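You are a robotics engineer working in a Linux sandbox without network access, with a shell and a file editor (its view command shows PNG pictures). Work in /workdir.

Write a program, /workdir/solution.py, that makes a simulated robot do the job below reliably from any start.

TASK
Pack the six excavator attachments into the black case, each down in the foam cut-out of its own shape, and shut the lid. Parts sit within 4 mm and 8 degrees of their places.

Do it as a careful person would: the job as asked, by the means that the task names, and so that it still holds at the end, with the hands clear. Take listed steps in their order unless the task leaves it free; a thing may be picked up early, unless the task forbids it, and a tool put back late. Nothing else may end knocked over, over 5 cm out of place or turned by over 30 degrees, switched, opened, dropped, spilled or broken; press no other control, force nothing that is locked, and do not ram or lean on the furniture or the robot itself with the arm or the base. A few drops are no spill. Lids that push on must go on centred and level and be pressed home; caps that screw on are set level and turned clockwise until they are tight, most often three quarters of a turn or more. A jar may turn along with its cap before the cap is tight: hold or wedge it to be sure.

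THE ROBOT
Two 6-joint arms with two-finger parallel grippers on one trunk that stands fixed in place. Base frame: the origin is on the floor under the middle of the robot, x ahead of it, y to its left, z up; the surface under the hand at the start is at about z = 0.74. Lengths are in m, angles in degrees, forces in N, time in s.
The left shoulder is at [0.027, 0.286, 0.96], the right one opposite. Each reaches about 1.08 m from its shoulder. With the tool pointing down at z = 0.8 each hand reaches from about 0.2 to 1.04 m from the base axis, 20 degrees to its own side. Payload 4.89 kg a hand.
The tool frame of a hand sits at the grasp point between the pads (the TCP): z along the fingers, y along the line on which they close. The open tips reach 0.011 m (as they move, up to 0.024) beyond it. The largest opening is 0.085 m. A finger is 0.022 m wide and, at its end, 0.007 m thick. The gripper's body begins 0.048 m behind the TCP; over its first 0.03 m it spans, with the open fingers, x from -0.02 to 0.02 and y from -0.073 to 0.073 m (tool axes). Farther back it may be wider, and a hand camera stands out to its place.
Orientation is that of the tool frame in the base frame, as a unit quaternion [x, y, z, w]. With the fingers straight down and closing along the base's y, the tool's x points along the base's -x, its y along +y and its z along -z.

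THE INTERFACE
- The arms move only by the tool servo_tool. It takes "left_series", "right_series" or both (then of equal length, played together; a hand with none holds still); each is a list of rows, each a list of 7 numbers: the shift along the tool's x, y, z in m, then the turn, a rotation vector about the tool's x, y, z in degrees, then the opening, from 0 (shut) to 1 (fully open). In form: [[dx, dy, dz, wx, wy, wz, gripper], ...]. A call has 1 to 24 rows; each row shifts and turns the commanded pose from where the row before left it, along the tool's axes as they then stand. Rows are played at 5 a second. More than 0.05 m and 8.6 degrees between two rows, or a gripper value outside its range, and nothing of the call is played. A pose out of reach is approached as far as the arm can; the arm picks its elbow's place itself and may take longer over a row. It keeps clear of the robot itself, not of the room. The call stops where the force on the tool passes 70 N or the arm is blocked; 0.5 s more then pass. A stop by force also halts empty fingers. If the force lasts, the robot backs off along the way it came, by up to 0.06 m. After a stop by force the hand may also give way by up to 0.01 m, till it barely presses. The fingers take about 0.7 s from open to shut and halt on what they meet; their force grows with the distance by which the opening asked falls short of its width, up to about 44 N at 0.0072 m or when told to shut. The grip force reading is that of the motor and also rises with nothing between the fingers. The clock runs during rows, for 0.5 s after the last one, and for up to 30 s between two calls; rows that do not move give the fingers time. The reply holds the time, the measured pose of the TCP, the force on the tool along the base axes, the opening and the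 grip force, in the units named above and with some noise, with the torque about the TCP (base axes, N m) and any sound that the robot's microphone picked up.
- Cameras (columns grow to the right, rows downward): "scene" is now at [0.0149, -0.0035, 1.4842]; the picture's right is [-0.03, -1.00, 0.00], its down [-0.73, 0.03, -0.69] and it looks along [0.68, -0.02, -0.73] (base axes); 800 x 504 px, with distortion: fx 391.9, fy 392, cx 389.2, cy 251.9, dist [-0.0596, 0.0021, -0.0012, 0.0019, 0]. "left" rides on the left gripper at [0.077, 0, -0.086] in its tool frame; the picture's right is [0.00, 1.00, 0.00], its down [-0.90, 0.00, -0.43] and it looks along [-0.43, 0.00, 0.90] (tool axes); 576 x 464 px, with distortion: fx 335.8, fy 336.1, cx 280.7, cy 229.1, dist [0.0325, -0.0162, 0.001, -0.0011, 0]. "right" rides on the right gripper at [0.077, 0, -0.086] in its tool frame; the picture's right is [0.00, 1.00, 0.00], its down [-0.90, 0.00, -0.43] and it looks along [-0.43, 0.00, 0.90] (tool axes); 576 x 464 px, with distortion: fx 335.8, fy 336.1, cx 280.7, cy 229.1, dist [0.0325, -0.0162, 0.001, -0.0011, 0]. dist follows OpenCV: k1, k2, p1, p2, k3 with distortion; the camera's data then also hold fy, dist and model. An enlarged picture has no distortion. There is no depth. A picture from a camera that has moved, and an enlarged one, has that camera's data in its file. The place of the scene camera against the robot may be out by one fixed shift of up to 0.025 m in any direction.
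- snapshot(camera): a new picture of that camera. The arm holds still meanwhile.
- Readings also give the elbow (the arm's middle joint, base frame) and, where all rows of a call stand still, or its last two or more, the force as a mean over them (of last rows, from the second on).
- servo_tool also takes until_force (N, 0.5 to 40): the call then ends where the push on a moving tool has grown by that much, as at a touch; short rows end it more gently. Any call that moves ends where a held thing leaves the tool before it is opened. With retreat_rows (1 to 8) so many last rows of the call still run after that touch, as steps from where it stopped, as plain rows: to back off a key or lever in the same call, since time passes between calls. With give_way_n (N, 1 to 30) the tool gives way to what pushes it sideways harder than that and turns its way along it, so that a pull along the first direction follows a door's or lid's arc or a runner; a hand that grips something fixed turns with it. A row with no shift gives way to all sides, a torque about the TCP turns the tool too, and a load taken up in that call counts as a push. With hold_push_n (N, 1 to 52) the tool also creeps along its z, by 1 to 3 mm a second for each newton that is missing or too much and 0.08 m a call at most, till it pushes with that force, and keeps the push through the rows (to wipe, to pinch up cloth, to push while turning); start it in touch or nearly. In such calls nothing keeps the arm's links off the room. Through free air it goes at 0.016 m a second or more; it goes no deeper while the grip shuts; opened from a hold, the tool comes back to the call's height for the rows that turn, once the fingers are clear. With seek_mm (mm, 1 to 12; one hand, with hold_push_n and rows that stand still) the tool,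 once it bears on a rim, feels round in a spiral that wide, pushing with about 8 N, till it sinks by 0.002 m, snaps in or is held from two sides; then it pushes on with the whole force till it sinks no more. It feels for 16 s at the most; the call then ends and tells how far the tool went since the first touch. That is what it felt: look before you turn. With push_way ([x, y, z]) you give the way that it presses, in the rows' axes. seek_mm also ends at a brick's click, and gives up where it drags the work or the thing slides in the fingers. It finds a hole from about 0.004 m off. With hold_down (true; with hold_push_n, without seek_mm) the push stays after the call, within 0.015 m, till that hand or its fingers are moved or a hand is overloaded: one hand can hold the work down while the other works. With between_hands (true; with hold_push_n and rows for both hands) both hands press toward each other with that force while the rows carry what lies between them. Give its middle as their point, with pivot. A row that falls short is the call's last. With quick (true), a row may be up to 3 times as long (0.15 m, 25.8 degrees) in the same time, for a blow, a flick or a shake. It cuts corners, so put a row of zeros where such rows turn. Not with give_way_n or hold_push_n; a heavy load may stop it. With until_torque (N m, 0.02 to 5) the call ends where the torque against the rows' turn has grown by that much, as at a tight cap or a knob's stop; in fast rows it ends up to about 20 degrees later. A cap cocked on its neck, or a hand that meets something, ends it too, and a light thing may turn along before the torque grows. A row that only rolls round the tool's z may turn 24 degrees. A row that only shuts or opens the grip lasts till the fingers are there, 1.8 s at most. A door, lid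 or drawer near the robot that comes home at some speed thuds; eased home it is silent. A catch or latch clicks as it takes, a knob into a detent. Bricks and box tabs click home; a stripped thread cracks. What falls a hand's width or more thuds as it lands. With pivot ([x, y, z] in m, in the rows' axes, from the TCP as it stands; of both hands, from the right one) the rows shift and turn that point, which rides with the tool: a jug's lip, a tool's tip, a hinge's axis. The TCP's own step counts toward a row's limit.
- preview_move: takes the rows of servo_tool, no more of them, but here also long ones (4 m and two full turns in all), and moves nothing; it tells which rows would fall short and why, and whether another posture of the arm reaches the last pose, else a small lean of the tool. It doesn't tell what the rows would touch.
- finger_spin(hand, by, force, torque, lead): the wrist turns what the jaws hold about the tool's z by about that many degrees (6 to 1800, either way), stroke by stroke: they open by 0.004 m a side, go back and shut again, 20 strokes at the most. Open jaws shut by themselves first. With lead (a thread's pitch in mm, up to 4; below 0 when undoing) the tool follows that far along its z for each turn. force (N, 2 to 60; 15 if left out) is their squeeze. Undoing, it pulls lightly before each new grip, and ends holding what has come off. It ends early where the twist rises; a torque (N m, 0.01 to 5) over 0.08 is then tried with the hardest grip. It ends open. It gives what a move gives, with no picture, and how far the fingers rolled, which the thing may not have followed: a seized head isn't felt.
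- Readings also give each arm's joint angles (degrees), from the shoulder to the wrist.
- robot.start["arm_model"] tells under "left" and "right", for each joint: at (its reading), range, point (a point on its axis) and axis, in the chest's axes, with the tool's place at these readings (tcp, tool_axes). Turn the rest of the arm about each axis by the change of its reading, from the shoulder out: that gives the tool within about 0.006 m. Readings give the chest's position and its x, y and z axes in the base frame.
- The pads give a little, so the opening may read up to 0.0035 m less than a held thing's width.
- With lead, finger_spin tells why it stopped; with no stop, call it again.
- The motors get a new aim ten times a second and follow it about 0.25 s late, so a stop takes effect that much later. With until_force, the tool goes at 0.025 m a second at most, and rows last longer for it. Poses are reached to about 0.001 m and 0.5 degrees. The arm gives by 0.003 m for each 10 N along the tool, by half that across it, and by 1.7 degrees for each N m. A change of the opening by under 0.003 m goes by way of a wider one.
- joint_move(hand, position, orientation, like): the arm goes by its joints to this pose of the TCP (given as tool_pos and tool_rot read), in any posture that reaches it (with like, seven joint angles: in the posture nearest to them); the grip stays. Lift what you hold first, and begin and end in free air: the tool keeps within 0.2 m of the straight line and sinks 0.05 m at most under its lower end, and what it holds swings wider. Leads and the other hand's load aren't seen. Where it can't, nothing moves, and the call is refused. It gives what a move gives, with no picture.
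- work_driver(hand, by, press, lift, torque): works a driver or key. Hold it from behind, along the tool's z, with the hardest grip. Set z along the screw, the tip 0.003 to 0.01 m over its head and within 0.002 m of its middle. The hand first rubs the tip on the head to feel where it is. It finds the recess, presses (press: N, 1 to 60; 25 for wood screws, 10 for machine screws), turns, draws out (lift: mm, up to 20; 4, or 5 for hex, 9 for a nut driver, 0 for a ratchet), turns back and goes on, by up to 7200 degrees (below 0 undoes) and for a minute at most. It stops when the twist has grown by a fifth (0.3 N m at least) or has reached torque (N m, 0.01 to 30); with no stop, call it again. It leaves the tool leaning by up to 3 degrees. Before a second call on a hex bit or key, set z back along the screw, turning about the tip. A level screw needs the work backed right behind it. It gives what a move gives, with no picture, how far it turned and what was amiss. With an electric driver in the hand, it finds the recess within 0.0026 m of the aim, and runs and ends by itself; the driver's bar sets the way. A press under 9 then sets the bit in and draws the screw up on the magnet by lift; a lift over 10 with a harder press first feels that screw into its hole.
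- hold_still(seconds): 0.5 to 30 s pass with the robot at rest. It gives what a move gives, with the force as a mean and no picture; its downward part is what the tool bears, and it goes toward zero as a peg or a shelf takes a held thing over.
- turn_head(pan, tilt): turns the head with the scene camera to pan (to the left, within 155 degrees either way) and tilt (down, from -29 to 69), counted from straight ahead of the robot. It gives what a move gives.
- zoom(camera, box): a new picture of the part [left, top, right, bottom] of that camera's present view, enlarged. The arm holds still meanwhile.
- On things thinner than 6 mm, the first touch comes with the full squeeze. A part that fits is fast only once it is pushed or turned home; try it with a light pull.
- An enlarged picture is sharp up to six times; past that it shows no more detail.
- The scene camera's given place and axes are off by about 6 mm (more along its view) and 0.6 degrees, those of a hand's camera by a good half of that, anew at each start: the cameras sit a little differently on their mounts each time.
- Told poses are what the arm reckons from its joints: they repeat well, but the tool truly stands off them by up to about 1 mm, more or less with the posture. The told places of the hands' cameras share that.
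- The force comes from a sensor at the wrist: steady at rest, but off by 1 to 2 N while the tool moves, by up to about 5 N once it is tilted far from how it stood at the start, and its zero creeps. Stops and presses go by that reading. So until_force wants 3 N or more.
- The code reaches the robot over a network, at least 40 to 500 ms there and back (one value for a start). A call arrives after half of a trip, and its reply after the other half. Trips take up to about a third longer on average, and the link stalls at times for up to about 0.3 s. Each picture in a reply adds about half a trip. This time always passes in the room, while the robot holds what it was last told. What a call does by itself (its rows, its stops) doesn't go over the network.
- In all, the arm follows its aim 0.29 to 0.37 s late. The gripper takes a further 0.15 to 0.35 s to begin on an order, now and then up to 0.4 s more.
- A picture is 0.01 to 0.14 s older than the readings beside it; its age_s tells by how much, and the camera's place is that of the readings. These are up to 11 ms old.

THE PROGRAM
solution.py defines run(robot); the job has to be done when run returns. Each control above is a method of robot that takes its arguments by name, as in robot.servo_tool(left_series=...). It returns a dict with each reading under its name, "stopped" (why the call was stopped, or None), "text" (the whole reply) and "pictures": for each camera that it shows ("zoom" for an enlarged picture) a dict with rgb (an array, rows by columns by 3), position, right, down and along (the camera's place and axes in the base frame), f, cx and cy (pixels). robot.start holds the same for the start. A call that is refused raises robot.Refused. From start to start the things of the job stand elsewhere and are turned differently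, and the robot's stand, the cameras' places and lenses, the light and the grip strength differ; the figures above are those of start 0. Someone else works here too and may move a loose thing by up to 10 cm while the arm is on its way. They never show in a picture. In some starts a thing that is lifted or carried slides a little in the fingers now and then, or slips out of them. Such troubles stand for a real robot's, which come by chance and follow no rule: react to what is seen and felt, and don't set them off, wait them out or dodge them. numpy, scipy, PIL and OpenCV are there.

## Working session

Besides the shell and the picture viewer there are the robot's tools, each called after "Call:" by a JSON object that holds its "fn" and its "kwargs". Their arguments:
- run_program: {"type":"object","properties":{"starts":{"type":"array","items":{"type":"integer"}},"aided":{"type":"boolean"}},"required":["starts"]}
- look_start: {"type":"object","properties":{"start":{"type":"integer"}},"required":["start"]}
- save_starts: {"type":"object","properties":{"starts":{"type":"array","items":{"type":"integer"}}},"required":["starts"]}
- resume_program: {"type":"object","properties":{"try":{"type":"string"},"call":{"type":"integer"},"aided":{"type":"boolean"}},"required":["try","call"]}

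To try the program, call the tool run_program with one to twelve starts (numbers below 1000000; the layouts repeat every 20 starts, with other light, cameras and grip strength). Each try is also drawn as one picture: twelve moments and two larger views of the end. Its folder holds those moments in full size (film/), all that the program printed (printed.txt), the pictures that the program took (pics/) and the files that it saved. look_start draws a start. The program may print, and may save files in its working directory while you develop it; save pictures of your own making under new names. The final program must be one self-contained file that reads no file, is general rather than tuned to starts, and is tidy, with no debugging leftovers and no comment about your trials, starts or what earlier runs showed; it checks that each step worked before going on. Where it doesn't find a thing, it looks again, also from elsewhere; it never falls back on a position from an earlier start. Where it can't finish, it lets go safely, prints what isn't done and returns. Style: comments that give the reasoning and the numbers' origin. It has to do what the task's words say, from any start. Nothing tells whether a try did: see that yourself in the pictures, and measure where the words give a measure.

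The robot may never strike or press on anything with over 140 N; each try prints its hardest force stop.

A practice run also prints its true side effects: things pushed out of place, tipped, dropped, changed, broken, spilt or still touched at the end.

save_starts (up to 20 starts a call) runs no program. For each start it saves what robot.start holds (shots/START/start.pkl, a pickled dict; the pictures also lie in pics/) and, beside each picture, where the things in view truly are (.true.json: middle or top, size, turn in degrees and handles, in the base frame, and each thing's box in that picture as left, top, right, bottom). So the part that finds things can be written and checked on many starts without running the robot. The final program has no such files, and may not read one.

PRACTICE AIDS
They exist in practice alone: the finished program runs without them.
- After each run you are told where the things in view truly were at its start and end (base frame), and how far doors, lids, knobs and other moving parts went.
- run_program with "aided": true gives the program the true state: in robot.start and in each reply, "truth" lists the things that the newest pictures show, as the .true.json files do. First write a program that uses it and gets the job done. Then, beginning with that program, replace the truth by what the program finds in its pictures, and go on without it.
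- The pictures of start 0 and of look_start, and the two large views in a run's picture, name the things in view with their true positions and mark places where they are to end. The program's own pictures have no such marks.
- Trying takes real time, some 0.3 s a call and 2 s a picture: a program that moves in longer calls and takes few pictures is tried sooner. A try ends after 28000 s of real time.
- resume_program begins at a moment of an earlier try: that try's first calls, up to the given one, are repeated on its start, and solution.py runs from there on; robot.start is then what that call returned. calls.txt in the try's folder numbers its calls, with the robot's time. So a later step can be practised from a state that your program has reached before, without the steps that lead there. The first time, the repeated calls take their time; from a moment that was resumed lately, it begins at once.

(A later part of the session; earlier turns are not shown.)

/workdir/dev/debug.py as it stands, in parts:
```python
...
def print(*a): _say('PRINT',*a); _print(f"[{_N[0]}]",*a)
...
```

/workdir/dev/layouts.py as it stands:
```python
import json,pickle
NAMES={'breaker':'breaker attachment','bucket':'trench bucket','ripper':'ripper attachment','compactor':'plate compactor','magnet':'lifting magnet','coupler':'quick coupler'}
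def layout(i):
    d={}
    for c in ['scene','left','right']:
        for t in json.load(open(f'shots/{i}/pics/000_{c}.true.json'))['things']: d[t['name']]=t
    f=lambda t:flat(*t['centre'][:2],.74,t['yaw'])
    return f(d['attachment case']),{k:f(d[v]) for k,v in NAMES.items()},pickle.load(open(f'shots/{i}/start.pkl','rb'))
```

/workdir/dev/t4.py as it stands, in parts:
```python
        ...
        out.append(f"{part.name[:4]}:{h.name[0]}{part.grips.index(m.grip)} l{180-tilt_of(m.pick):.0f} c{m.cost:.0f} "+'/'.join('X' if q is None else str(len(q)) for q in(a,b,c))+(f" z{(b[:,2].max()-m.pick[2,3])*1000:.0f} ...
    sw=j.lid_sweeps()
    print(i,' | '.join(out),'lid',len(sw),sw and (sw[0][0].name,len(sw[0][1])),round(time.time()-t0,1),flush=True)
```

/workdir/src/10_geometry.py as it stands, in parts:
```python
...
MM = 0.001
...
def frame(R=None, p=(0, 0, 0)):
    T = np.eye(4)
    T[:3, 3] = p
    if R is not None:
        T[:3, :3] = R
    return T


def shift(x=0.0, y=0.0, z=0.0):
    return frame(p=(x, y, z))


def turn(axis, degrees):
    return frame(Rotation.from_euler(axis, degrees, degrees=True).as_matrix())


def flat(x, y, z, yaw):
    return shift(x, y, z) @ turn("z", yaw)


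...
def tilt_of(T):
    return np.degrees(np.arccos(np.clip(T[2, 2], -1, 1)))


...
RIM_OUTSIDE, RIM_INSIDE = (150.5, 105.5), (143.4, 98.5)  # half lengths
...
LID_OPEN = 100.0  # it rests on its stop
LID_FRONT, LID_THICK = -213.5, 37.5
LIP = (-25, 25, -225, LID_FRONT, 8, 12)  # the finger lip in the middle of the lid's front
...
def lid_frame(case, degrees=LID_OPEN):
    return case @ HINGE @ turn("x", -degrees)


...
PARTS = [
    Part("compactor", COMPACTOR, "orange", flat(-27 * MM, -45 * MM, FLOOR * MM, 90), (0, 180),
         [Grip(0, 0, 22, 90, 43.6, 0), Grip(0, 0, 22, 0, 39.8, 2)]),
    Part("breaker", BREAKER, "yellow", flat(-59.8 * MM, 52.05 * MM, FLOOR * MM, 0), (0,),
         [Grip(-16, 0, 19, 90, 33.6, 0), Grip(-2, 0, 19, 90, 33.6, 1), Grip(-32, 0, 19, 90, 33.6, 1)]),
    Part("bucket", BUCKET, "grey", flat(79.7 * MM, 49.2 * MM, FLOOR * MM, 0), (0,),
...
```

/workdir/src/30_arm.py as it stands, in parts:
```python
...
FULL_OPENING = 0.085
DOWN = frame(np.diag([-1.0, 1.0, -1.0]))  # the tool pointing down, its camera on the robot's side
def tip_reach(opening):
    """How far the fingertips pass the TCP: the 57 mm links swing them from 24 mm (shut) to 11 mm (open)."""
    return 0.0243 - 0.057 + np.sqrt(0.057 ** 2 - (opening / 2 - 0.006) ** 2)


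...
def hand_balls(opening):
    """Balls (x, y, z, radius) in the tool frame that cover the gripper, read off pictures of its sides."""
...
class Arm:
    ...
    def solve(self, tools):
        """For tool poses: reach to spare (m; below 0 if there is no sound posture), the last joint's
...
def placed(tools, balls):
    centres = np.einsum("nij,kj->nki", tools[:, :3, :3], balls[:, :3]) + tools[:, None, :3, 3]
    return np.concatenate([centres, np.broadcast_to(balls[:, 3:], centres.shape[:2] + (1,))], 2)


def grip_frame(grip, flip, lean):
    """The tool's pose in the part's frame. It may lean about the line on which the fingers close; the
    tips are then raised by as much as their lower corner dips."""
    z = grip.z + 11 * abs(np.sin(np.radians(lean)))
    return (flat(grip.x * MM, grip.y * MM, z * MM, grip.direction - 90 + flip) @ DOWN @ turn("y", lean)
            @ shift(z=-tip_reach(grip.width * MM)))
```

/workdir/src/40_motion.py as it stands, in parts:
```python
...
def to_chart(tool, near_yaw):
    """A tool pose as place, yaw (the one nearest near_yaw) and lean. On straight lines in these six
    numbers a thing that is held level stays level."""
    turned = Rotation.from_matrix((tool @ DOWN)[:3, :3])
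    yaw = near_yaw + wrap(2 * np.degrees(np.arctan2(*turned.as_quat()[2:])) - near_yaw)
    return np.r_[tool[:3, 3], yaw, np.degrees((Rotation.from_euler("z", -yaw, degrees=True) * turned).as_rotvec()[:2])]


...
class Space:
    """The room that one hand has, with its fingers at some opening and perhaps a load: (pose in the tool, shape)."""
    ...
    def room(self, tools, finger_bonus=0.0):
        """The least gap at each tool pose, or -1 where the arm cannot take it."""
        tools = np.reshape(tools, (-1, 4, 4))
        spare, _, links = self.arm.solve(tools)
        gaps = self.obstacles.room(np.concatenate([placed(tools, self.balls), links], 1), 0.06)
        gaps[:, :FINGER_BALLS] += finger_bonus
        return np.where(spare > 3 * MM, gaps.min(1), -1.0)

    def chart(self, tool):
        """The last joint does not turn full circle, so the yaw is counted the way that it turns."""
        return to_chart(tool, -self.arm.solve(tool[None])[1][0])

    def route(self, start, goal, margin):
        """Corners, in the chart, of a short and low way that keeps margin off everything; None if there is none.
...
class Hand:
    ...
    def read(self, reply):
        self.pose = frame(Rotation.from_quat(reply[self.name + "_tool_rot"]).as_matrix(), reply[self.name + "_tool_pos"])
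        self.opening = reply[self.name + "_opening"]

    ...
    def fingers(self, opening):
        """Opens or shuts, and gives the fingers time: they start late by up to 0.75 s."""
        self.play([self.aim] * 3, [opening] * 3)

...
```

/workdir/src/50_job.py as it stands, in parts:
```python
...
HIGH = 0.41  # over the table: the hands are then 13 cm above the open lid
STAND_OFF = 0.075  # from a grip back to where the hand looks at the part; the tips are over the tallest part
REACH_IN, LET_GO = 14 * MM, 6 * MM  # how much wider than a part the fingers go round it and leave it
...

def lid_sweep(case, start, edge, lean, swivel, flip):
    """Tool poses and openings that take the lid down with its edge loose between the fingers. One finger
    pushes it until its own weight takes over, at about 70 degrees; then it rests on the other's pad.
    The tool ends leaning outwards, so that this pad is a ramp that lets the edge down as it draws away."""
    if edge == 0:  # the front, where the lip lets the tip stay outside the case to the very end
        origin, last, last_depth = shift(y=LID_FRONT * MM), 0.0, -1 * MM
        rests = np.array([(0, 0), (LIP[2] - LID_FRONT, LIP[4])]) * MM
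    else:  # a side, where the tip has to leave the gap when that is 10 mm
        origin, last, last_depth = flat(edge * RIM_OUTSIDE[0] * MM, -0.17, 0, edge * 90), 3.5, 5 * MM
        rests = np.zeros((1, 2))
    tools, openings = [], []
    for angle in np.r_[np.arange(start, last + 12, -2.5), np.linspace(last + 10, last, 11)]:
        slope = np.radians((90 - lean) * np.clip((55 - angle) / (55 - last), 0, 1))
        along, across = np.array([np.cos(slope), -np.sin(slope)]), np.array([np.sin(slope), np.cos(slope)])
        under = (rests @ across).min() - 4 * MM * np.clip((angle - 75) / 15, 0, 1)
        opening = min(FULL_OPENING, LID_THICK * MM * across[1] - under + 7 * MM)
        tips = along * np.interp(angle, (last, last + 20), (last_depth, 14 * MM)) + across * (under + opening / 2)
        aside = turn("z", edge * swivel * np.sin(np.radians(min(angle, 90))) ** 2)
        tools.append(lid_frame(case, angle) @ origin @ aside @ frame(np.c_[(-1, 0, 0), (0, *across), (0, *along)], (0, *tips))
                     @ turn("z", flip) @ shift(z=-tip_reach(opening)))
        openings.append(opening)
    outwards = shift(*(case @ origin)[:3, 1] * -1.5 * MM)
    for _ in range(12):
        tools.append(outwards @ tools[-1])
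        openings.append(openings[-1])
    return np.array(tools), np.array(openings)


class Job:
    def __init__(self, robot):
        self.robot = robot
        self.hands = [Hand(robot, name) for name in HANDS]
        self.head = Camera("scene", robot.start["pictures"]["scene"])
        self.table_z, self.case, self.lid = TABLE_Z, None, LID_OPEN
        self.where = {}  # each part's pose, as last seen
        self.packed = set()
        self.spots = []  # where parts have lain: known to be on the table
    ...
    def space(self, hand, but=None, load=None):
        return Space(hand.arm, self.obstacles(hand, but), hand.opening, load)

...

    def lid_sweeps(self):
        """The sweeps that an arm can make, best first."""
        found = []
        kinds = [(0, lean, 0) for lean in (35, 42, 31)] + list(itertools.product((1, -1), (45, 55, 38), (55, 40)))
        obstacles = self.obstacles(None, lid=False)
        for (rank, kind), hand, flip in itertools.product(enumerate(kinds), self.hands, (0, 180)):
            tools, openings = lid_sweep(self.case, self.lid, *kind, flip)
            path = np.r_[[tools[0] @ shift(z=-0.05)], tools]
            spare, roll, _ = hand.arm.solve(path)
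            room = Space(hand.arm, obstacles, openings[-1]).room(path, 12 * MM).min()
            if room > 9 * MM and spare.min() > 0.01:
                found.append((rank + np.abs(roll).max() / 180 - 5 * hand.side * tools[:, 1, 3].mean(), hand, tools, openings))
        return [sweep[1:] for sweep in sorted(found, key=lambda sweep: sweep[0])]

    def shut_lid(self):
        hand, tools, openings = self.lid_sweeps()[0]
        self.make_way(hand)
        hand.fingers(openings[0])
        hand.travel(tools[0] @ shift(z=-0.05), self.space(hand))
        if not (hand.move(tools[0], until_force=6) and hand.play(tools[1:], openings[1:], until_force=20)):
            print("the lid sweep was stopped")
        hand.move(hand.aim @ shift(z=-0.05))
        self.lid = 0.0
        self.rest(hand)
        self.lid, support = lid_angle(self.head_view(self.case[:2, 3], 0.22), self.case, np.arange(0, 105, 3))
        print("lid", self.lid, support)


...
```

```bash
cd /workdir && python3 - <<'E'
p='/workdir/src/40_motion.py'
s=open(p).read()
s=s.replace("to_chart(tool, -self.arm.solve","to_chart(tool, self.arm.solve")
open(p,'w').write(s)
p='/workdir/src/50_job.py'
s=open(p).read()
a=s.index("def lid_sweep("); b=s.index("class Job:")
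s=s[:a]+'''def lid_sweep(case, start, edge, lean, first_lean, swivel):
    """Tool poses and openings that take the lid down with an edge (0: front, 1 or -1: a side) loose between
    the fingers. One finger pushes it until its own weight takes over, at about 70 degrees; then it rests on
    the other's pad. The tool ends leaning outwards by lean, so that this pad is a ramp which lets the edge
    down as it draws away. first_lean and swivel tip the tool at the start, to bring it within reach."""
    rests = np.array([(0, 0), (7.5, 0), (LIP[2] - LID_FRONT, LIP[4])]) * MM  # wall and lip: inwards, upwards
    if edge == 0:  # the lip lets the fingertip stay outside the case to the very end
        origin, last, last_depth = shift(y=LID_FRONT * MM), 0.0, -1 * MM
    else:  # the fingertip has to leave the gap when that is 10 mm
        origin, last, last_depth = flat(edge * RIM_OUTSIDE[0] * MM, -0.17, 0, edge * 90), 3.5, 5 * MM
        rests = rests[:2]
    tools, openings = [], []
    for angle in np.r_[np.arange(start, last + 12, -2.5), np.linspace(last + 10, last, 11)]:
        slope = np.radians(np.interp(angle, (last, 55, LID_OPEN), (90 - lean, 0, -first_lean)))
        along, across = np.array([np.cos(slope), -np.sin(slope)]), np.array([np.sin(slope), np.cos(slope)])
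        top = np.array([0, LID_THICK * MM])
        under = (rests @ across).min() - np.interp(angle, (75, 90), (0, 4 * MM))
        opening = min(FULL_OPENING, top @ across - under + 7 * MM)
        depth = max(0, top @ along) + np.interp(angle, (last, last + 20), (last_depth, 14 * MM))
        tips = frame(np.c_[(-1, 0, 0), (0, *across), (0, *along)], (0, *(along * depth + across * (under + opening / 2))))
        aside = turn("z", swivel * np.sin(np.radians(min(angle, 90))) ** 2)
        tools.append(lid_frame(case, angle) @ origin @ aside @ tips @ shift(z=-tip_reach(opening)))
        openings.append(opening)
    outwards = -(case @ origin)[:3, 1]
    tools += [shift(*outwards * away) @ tools[-1] for away in np.arange(1, 13) * 1.5 * MM]
    return np.array(tools), np.array(openings + openings[-1:] * 12)


'''+s[b:]
a=s.index("    def lid_sweeps(self):"); b=s.index("    def shut_lid(self):")
s=s[:a]+'''    def lid_sweeps(self):
        """The sweeps that an arm can make, the plainest first."""
        kinds = [(0, lean, first, swivel) for lean in (35, 31, 42) for first in (0, 20, 35) for swivel in (0, 25, -25)]
        kinds += [(edge, lean, first, -edge * swivel) for lean in (45, 38, 55) for first in (0, -15, 15)
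                  for swivel in (55, 40) for edge in (1, -1)]
        obstacles = self.obstacles(None, lid=False)
        for kind in kinds:
            sweep, openings = lid_sweep(self.case, self.lid, *kind)
            found = []
            for hand, flip in itertools.product(self.hands, (0, 180)):
                tools = sweep @ turn("z", flip)
                path = np.r_[[tools[0] @ shift(z=-0.045)], tools]
                spare, roll, _ = hand.arm.solve(path)
                if spare.min() > 0.01 and Space(hand.arm, obstacles, openings[-1]).room(path, 12 * MM).min() > 9 * MM:
                    found.append((np.abs(roll).max() / 900 - spare.min(), hand, tools))
            if found:
                yield (*min(found, key=lambda f: f[0])[1:], openings)

'''+s[b:]
s=s.replace("self.lid_sweeps()[0]","next(self.lid_sweeps())").replace("tools[0] @ shift(z=-0.05), self.space","tools[0] @ shift(z=-0.045), self.space")
open(p,'w').write(s)
p='/workdir/dev/t4.py'
s=open(p).read()
s=s.replace("sw=j.lid_sweeps()","sw=list(itertools.islice(j.lid_sweeps(),1)); rt=sw and j.space(sw[0][0]).route(sw[0][0].aim,sw[0][1][0]@shift(z=-.045),.02)").replace("len(sw[0][1]))","len(sw[0][1]),round(180-tilt_of(sw[0][1][0])),None if rt is None else len(rt))")
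open(p,'w').write(s)
E
timeout 500 python3 dev/t4.py
```

```text
0 comp:r0 l0 c-0 2/3/2 z72 | brea:l0 l5 c4 2/5/3 z50 | buck:r0 l0 c3 2/3/2 z70 | ripp:r0 l0 c5 2/3/2 z50 | coup:r0 l0 c6 2/4/2 z50 | magn:l0 l30 c4 2/5/3 z92 lid 1 ('right', 59, 27, 2) 17.7
1 comp:r0 l0 c-1 2/4/2 z57 | brea:l1 l5 c8 2/3/4 z50 | buck:r1 l5 c3 2/4/3 z72 | ripp:r0 l0 c4 2/3/2 z50 | coup:r0 l25 c12 2/4/3 z296 | magn:r0 l0 c0 3/5/2 z92 lid 0 [] 26.2
2 comp:r0 l5 c0 2/5/3 z50 | brea:l0 l10 c6 2/4/2 z50 | buck:r0 l30 c6 2/6/4 z57 | ripp:r1 l0 c5 2/5/3 z86 | coup:l0 l0 c3 2/3/2 z50 | magn:l0 l0 c-1 2/3/2 z72 lid 1 ('left', 59, 27, 2) 20.9
3 comp:r0 l0 c0 2/4/2 z50 | brea:l0 l0 c3 2/5/3 z50 | buck:r0 l0 c3 2/3/2 z51 | ripp:r0 l0 c3 2/4/2 z86 | coup:l0 l0 c1 2/3/2 z96 | magn:l0 l0 c-1 2/3/2 z92 lid 1 ('left', 59, 10, 2) 5.0
4 comp:r0 l0 c0 2/4/2 z50 | brea:l0 l0 c4 2/5/3 z72 | buck:r0 l0 c2 2/3/2 z51 | ripp:r0 l0 c4 2/3/2 z50 | coup:r2 l15 c14 4/5/2 z85 | magn:r0 l0 c1 2/4/2 z92 lid 1 ('right', 59, 10, 3) 29.7
5 comp:r0 l0 c-0 2/4/2 z50 | brea:l0 l0 c3 2/3/2 z70 | buck:r0 l5 c4 2/4/2 z50 | ripp:r0 l0 c3 2/4/3 z50 | coup:l0 l0 c1 2/4/2 z50 | magn:r0 l0 c0 2/3/2 z72 lid 1 ('left', 59, 26, 2) 4.0
6 comp:r0 l0 c-1 2/3/2 z60 | brea:l0 l0 c5 2/3/2 z70 | buck:r0 l0 c2 2/4/2 z51 | ripp:r0 l0 c3 2/4/3 z50 | coup:l0 l0 c2 2/3/2 z50 | magn:l0 l0 c-1 2/4/2 z82 lid 1 ('right', 59, 10, 2) 4.6
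7 comp:r0 l5 c1 2/4/3 z50 | brea:l0 l5 c5 2/4/2 z72 | buck:r1 l10 c10 2/6/3 z57 | ripp:NONE | coup:l0 l0 c2 2/3/2 z50 | magn:l0 l0 c-1 2/3/2 z72 lid 1 ('right', 59, 10, 2) 14.3
8 comp:r0 l5 c1 2/4/3 z50 | brea:l0 l0 c4 2/4/2 z82 | buck:r0 l15 c5 2/6/3 z50 | ripp:NONE | coup:l0 l0 c2 2/3/2 z50 | magn:l0 l0 c-2 2/3/2 z72 lid 1 ('left', 59, 10, 3) 17.6
9 comp:r0 l0 c0 2/4/2 z50 | brea:l0 l0 c3 2/5/2 z70 | buck:r1 l0 c4 2/3/2 z60 | ripp:r0 l0 c5 2/3/3 z50 | coup:l0 l0 c1 2/4/2 z76 | magn:l0 l0 c-2 2/4/2 z82 lid 1 ('left', 59, 27, 2) 6.8
10 comp:r0 l0 c0 2/4/2 z50 | brea:l0 l5 c4 3/5/3 z57 | buck:r0 l20 c5 2/3/2 z50 | ripp:r0 l0 c4 2/3/2 z50 | coup:l0 l0 c2 2/4/3 z96 | magn:l0 l0 c-1 2/4/3 z82 lid 1 ('left', 59, 10, 2) 13.2
11 comp:r0 l0 c1 2/4/2 z50 | brea:l0 l0 c3 2/4/3 z50 | buck:r0 l0 c3 2/3/2 z51 | ripp:r0 l0 c4 2/3/2 z50 | coup:l0 l0 c1 2/4/3 z86 | magn:l0 l0 c-2 2/4/3 z82 lid 1 ('left', 59, 10, 2) 10.6
12 comp:r0 l0 c1 2/3/2 z50 | brea:l0 l0 c4 2/3/2 z70 | buck:r1 l0 c3 2/4/2 z50 | ripp:r0 l0 c4 2/4/3 z86 | coup:l0 l0 c2 2/5/2 z50 | magn:l0 l0 c-1 2/4/2 z92 lid 1 ('left', 59, 10, 2) 4.0
13 comp:r0 l0 c-1 2/3/2 z50 | brea:l0 l0 c4 2/4/2 z57 | buck:r0 l0 c3 2/4/2 z51 | ripp:r1 l0 c5 2/4/2 z86 | coup:l0 l0 c2 2/3/2 z50 | magn:l0 l0 c-2 2/3/2 z92 lid 1 ('right', 59, 27, 2) 6.2
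14 comp:r0 l0 c1 2/3/2 z50 | brea:l2 l0 c5 2/5/2 z50 | buck:r0 l0 c2 2/3/2 z51 | ripp:r0 l0 c3 2/4/3 z50 | coup:l0 l0 c2 2/4/2 z50 | magn:l0 l0 c-1 2/4/2 z82 lid 1 ('left', 59, 27, 2) 5.2
15 comp:r0 l0 c-0 2/3/2 z60 | brea:l0 l5 c5 X/6/2 z50 | buck:r0 l0 c4 2/4/2 z51 | ripp:r0 l0 c4 2/4/3 z86 | coup:l0 l5 c3 2/4/2 z86 | magn:l0 l0 c-1 2/4/2 z82 lid 1 ('left', 59, 10, 2) 8.3
16 comp:r0 l0 c-0 2/3/2 z50 | brea:NONE | buck:r1 l10 c4 2/4/2 z50 | ripp:r0 l0 c4 2/4/3 z86 | coup:l0 l0 c2 2/3/2 z50 | magn:l0 l0 c-1 2/4/2 z82 lid 1 ('right', 59, 10, 2) 3.8
17 comp:r0 l0 c-0 2/3/2 z50 | brea:l0 l0 c3 2/4/2 z57 | buck:r0 l10 c4 2/4/2 z50 | ripp:r0 l0 c4 2/3/3 z96 | coup:l0 l0 c1 2/3/2 z50 | magn:l0 l0 c-1 2/4/2 z82 lid 1 ('left', 59, 10, 2) 3.6
18 comp:r0 l0 c-0 2/4/2 z50 | brea:l0 l0 c5 2/7/4 z57 | buck:r0 l0 c2 2/3/2 z51 | ripp:r0 l0 c4 2/3/2 z50 | coup:l0 l5 c3 2/4/3 z50 | magn:l0 l20 c3 2/5/3 z92 lid 1 ('right', 59, 10, 3) 26.6
19 comp:r0 l0 c0 2/4/2 z50 | brea:l0 l0 c4 2/5/3 z50 | buck:r0 l0 c2 2/3/2 z51 | ripp:r0 l0 c4 2/3/2 z50 | coup:l0 l0 c2 2/4/3 z50 | magn:l0 l0 c-1 2/X/3 lid 1 ('right', 59, 10, 3) 36.7
```

```bash
cd /workdir && cat > dev/t6.py <<'E'
import glob,time
for f in sorted(glob.glob('src/*.py'))+['dev/layouts.py']: exec(open(f).read())
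class R: pass
def setup(i):
    case,P,s=layout(i); r=R(); r.start=s; j=Job(r); j.case=case; j.where=dict(P)
    for h in j.hands: h.pose=h.aim=flat(0.42,0.56*h.side,.74+HIGH,-45*h.side)@DOWN
    return j
def why(j,h,part,T,op):
    ob=j.obstacles(None,part); sp,ro,l=h.arm.solve(T[None]); g=ob.room(placed(T[None],hand_balls(op)),.06)[0]*1000
    return f"sp{sp[0]*1000:.0f} f{g[:20].min():.0f} b{g[20:].min():.0f}#{g[20:].argmin()+20} l{ob.room(l,.06).min()*1000:.0f}".ljust(28)
if __name__=='__main__':
  for i,n in((7,'ripper'),(8,'ripper'),(16,'breaker')):
    j=setup(i); part=next(p for p in PARTS if p.name==n)
    for p in PARTS:
        if p is part: break
        j.where[p.name]=j.case@p.seat
    h=j.hands[n=='ripper']
    for g in part.grips[:2]:
      for flip in(0,180):
        for lean in(-30,-15,0,15,30):
            G=grip_frame(g,flip,lean); a=j.where[n]@G; b=j.case@part.seat@G; w=g.width*MM
            print(i,g.x,flip,lean,why(j,h,part,a,w+REACH_IN),why(j,h,part,a@shift(z=-STAND_OFF),w+REACH_IN),why(j,h,part,b,w+LET_GO),why(j,h,part,shift(z=.05)@b,w+LET_GO))
  j=setup(1)
  for kind in [(e,l,f,-e*s) for e in(1,-1) for l in(45,35) for f in(0,-25) for s in(55,)]:
    T,o=lid_sweep(j.case,100,*kind)
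    for h in j.hands:
      sp,ro,l=h.arm.solve(T); sp2=h.arm.solve(T@turn('z',180))[0]; sp=np.maximum(sp,sp2)
      print(kind,h.name,np.round(sp[::6]*1000).astype(int),np.round(ro[::12]))
E
python3 dev/t6.py
```

```text
7 -31.1 0 -30 sp327 f-12 b-11#24 l40       sp293 f-4 b13#24 l60         sp-20 f4 b31#31 l42          sp-26 f42 b60#20 l56        
7 -31.1 0 -15 sp362 f-11 b-16#20 l32       sp336 f-10 b-11#24 l60       sp14 f4 b26#31 l47           sp7 f42 b60#20 l60          
7 -31.1 0 0 sp393 f-6 b-12#30 l11        sp375 f-10 b-16#20 l60       sp45 f4 b19#31 l23           sp39 f39 b60#20 l60         
7 -31.1 0 15 sp417 f2 b-2#25 l28          sp405 f8 b4#25 l60           sp73 f4 b19#31 l-11          sp67 f39 b60#20 l38         
7 -31.1 0 30 sp432 f3 b9#43 l60           sp423 f28 b13#43 l60         sp95 f4 b17#31 l-34          sp91 f38 b60#20 l16         
7 -31.1 180 -30 sp432 f3 b10#35 l60          sp423 f28 b34#45 l60         sp95 f4 b17#20 l-34          sp91 f38 b58#43 l16         
7 -31.1 180 -15 sp417 f2 b-2#35 l28          sp405 f8 b4#35 l60           sp73 f4 b19#20 l-11          sp67 f39 b60#20 l38         
7 -31.1 180 0 sp393 f-6 b-12#41 l11        sp375 f-10 b-16#31 l60       sp45 f4 b19#20 l23           sp39 f39 b60#20 l60         
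7 -31.1 180 15 sp362 f-11 b-16#31 l32       sp336 f-10 b-11#36 l60       sp14 f4 b26#20 l47           sp7 f42 b60#20 l60          
7 -31.1 180 30 sp327 f-12 b-11#36 l40       sp293 f-4 b13#43 l60         sp-20 f4 b31#20 l42          sp-26 f42 b60#20 l56        
7 7.7 0 -30 sp341 f15 b-21#30 l45        sp307 f-11 b-10#24 l60       sp-8 f3 b27#31 l20           sp-13 f50 b60#20 l39        
7 7.7 0 -15 sp373 f20 b-18#51 l5         sp348 f-7 b-20#30 l60        sp25 f3 b28#31 l44           sp18 f50 b60#20 l60         
7 7.7 0 0 sp401 f20 b-8#52 l17         sp383 f20 b-8#48 l60         sp55 f3 b27#31 l9            sp49 f49 b60#20 l56         
7 7.7 0 15 sp421 f20 b2#43 l56          sp407 f47 b5#43 l60          sp82 f3 b29#31 l-7           sp76 f50 b60#20 l43         
7 7.7 0 30 sp433 f19 b11#43 l60         sp420 f60 b32#43 l60         sp103 f3 b9#55 l-30          sp98 f50 b32#47 l18         
7 7.7 180 -30 sp433 f19 b41#45 l60         sp420 f60 b60#20 l60         sp103 f3 b9#55 l-30          sp98 f50 b27#43 l18         
7 7.7 180 -15 sp421 f20 b15#45 l56         sp407 f47 b21#45 l60         sp82 f3 b29#20 l-7           sp76 f50 b46#43 l43         
7 7.7 180 0 sp401 f20 b-8#52 l17         sp383 f20 b-8#48 l60         sp55 f3 b27#20 l9            sp49 f49 b60#20 l56         
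7 7.7 180 15 sp373 f20 b-18#51 l5         sp348 f-7 b-20#41 l60        sp25 f3 b28#20 l44           sp18 f50 b60#20 l60         
7 7.7 180 30 sp341 f15 b-21#41 l45        sp307 f-11 b-10#36 l60       sp-8 f3 b27#20 l20           sp-13 f50 b60#20 l39        
8 -31.1 0 -30 sp116 f21 b53#25 l60         sp69 f60 b60#20 l60          sp-126 f4 b31#31 l-10        sp-132 f42 b60#20 l24       
8 -31.1 0 -15 sp190 f21 b58#25 l60         sp157 f60 b60#20 l60         sp-72 f4 b26#31 l-7          sp-78 f42 b60#20 l32        
8 -31.1 0 0 sp264 f21 b59#24 l60         sp251 f60 b60#20 l60         sp-19 f4 b19#31 l-9          sp-25 f39 b60#20 l33        
8 -31.1 0 15 sp334 f21 b58#24 l60         sp343 f60 b60#20 l60         sp30 f4 b19#31 l-12          sp25 f39 b60#20 l38         
8 -31.1 0 30 sp391 f21 b53#24 l60         sp427 f60 b60#20 l60         sp72 f4 b17#31 l-43          sp69 f38 b60#20 l-2         
8 -31.1 180 -30 sp391 f21 b53#25 l60         sp427 f60 b60#20 l60         sp72 f4 b17#20 l-43          sp69 f38 b58#43 l-2         
8 -31.1 180 -15 sp334 f21 b58#25 l60         sp343 f60 b60#20 l60         sp30 f4 b19#20 l-12          sp25 f39 b60#20 l38         
8 -31.1 180 0 sp264 f21 b59#24 l60         sp251 f60 b60#20 l60         sp-19 f4 b19#20 l-9          sp-25 f39 b60#20 l33        
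8 -31.1 180 15 sp190 f21 b58#24 l60         sp157 f60 b60#20 l60         sp-72 f4 b26#20 l-7          sp-78 f42 b60#20 l32        
8 -31.1 180 30 sp116 f21 b53#24 l60         sp69 f60 b60#20 l60          sp-126 f4 b31#20 l-10        sp-132 f42 b60#20 l24       
8 7.7 0 -30 sp154 f19 b51#25 l60         sp105 f60 b60#20 l60         sp-103 f3 b27#31 l-9         sp-108 f50 b60#20 l26       
8 7.7 0 -15 sp228 f20 b56#25 l60         sp194 f60 b60#20 l60         sp-49 f3 b28#31 l-3          sp-55 f50 b60#20 l36        
8 7.7 0 0 sp303 f20 b58#24 l60         sp288 f60 b60#20 l60         sp5 f3 b27#31 l8             sp-2 f49 b60#20 l43         
8 7.7 0 15 sp373 f20 b56#24 l60         sp381 f60 b60#20 l60         sp53 f3 b29#31 l-7           sp48 f50 b60#20 l39         
8 7.7 0 30 sp431 f19 b51#24 l60         sp467 f60 b60#20 l60         sp95 f3 b9#55 l-45           sp91 f50 b32#47 l-11        
8 7.7 180 -30 sp431 f19 b51#25 l60         sp467 f60 b60#20 l60         sp95 f3 b9#55 l-45           sp91 f50 b27#43 l-11        
8 7.7 180 -15 sp373 f20 b56#25 l60         sp381 f60 b60#20 l60         sp53 f3 b29#20 l-7           sp48 f50 b46#43 l39         
8 7.7 180 0 sp303 f20 b58#24 l60         sp288 f60 b60#20 l60         sp5 f3 b27#20 l8             sp-2 f49 b60#20 l43         
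8 7.7 180 15 sp228 f20 b56#24 l60         sp194 f60 b60#20 l60         sp-49 f3 b28#20 l-3          sp-55 f50 b60#20 l36        
8 7.7 180 30 sp154 f19 b51#24 l60         sp105 f60 b60#20 l60         sp-103 f3 b27#20 l-9         sp-108 f50 b60#20 l26       
16 -16 0 -30 sp76 f21 b-44#48 l-10        sp89 f-5 b-24#41 l55         sp190 f4 b14#23 l60          sp185 f50 b19#23 l60        
16 -16 0 -15 sp48 f21 b-42#52 l-9         sp50 f16 b-39#48 l60         sp163 f4 b28#23 l60          sp156 f51 b37#23 l60        
16 -16 0 0 sp12 f21 b-26#43 l10         sp2 f44 b-13#43 l60          sp129 f4 b28#23 l60          sp122 f51 b37#23 l60        
16 -16 0 15 sp-31 f21 b-5#43 l49         sp-52 f60 b-2#43 l60         sp92 f4 b28#23 l60           sp84 f51 b37#23 l60         
16 -16 0 30 sp-77 f21 b25#43 l60         sp-109 f60 b51#43 l60        sp52 f4 b27#23 l55           sp46 f50 b36#23 l60         
16 -16 180 -30 sp-77 f21 b52#25 l60         sp-109 f60 b60#20 l60        sp52 f4 b27#34 l55           sp46 f50 b36#34 l60         
16 -16 180 -15 sp-31 f21 b31#45 l49         sp-52 f60 b37#45 l60         sp92 f4 b28#34 l60           sp84 f51 b37#34 l60         
16 -16 180 0 sp12 f21 b3#47 l10           sp2 f44 b-9#46 l60           sp129 f4 b28#34 l60          sp122 f51 b37#34 l60        
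16 -16 180 15 sp48 f21 b-42#52 l-9         sp50 f16 b-39#48 l60         sp163 f4 b28#34 l60          sp156 f51 b37#34 l60        
16 -16 180 30 sp76 f21 b-44#48 l-10        sp89 f-5 b-24#30 l55         sp190 f4 b14#34 l60          sp185 f50 b19#34 l60        
16 -2 0 -30 sp69 f21 b-43#49 l-21        sp83 f5 b-33#49 l48          sp185 f4 b26#23 l60          sp180 f50 b30#23 l60        
16 -2 0 -15 sp41 f21 b-34#52 l-11        sp44 f29 b-34#48 l60         sp156 f4 b28#23 l60          sp150 f51 b37#23 l60        
16 -2 0 0 sp4 f21 b-18#43 l16          sp-5 f57 b-24#43 l60         sp122 f4 b28#23 l60          sp115 f51 b37#23 l60        
16 -2 0 15 sp-40 f21 b6#43 l57          sp-61 f60 b10#43 l60         sp84 f4 b28#23 l60           sp77 f51 b37#23 l60         
16 -2 0 30 sp-86 f21 b38#43 l60         sp-119 f60 b60#20 l60        sp43 f4 b27#23 l55           sp37 f50 b36#23 l60         
16 -2 180 -30 sp-86 f21 b52#25 l60         sp-119 f60 b60#20 l60        sp43 f4 b27#34 l55           sp37 f50 b36#34 l60         
16 -2 180 -15 sp-40 f21 b44#45 l57         sp-61 f60 b50#45 l60         sp84 f4 b28#34 l60           sp77 f51 b37#34 l60         
16 -2 180 0 sp4 f21 b14#47 l16           sp-5 f57 b2#46 l60           sp122 f4 b28#34 l60          sp115 f51 b37#34 l60        
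16 -2 180 15 sp41 f21 b-34#52 l-11        sp44 f29 b-34#48 l60         sp156 f4 b28#34 l60          sp150 f51 b37#34 l60        
16 -2 180 30 sp69 f21 b-43#49 l-21        sp83 f5 b-33#49 l48          sp185 f4 b26#34 l60          sp180 f50 b30#34 l60        
(1, 45, 0, -55) left [  205    99     3   -71 -1000 -1000     0   -13   -19   -20] [ 74.  76.  93. 156. 163.]
(1, 45, 0, -55) right [  -45 -1000 -1000 -1000 -1000 -1000  -196  -188  -191  -198] [ 27.  45.  65. 112. 124.]
(1, 45, -25, -55) left [  308   182    46   -71 -1000 -1000     0   -13   -19   -20] [ 93.  82.  93. 156. 163.]
(1, 45, -25, -55) right [   33   -46 -1000 -1000 -1000 -1000  -196  -188  -191  -198] [ 31.  46.  65. 112. 124.]
(1, 35, 0, -55) left [  205    99     3   -71 -1000 -1000     8    -8   -16   -16] [ 74.  76.  98. 161. 168.]
(1, 35, 0, -55) right [  -45 -1000 -1000 -1000 -1000  -201  -163  -153  -156  -163] [ 27.  45.  67. 119. 130.]
(1, 35, -25, -55) left [  308   182    46   -71 -1000 -1000     8    -8   -16   -16] [ 93.  82.  98. 161. 168.]
(1, 35, -25, -55) right [   33   -46 -1000 -1000 -1000  -201  -163  -153  -156  -163] [ 31.  46.  67. 119. 130.]
(-1, 45, 0, 55) left [    4   -84 -1000 -1000  -253 -1000  -191  -193  -198  -203] [127. 118. 101.  45.  35.]
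(-1, 45, 0, 55) right [  405   314   238 -1000 -1000 -1000   237   222   217   220] [75. 81. 57. -4. -8.]
(-1, 45, -25, 55) left [  104    -8  -139 -1000  -253 -1000  -191  -193  -198  -203] [111. 115. 101.  45.  35.]
(-1, 45, -25, 55) right [  475   378   276 -1000 -1000 -1000   237   222   217   220] [59. 72. 57. -4. -8.]
(-1, 35, 0, 55) left [    4   -84 -1000 -1000  -238  -187  -167  -170  -175  -180] [127. 118.  98.  38.  29.]
(-1, 35, 0, 55) right [  405   314   238 -1000 -1000 -1000   235   214   207   210] [ 75.  81.  51.  -6. -10.]
(-1, 35, -25, 55) left [  104    -8  -139 -1000  -238  -187  -167  -170  -175  -180] [111. 115.  98.  38.  29.]
(-1, 35, -25, 55) right [  475   378   276 -1000 -1000 -1000   235   214   207   210] [ 59.  72.  51.  -6. -10.]
```

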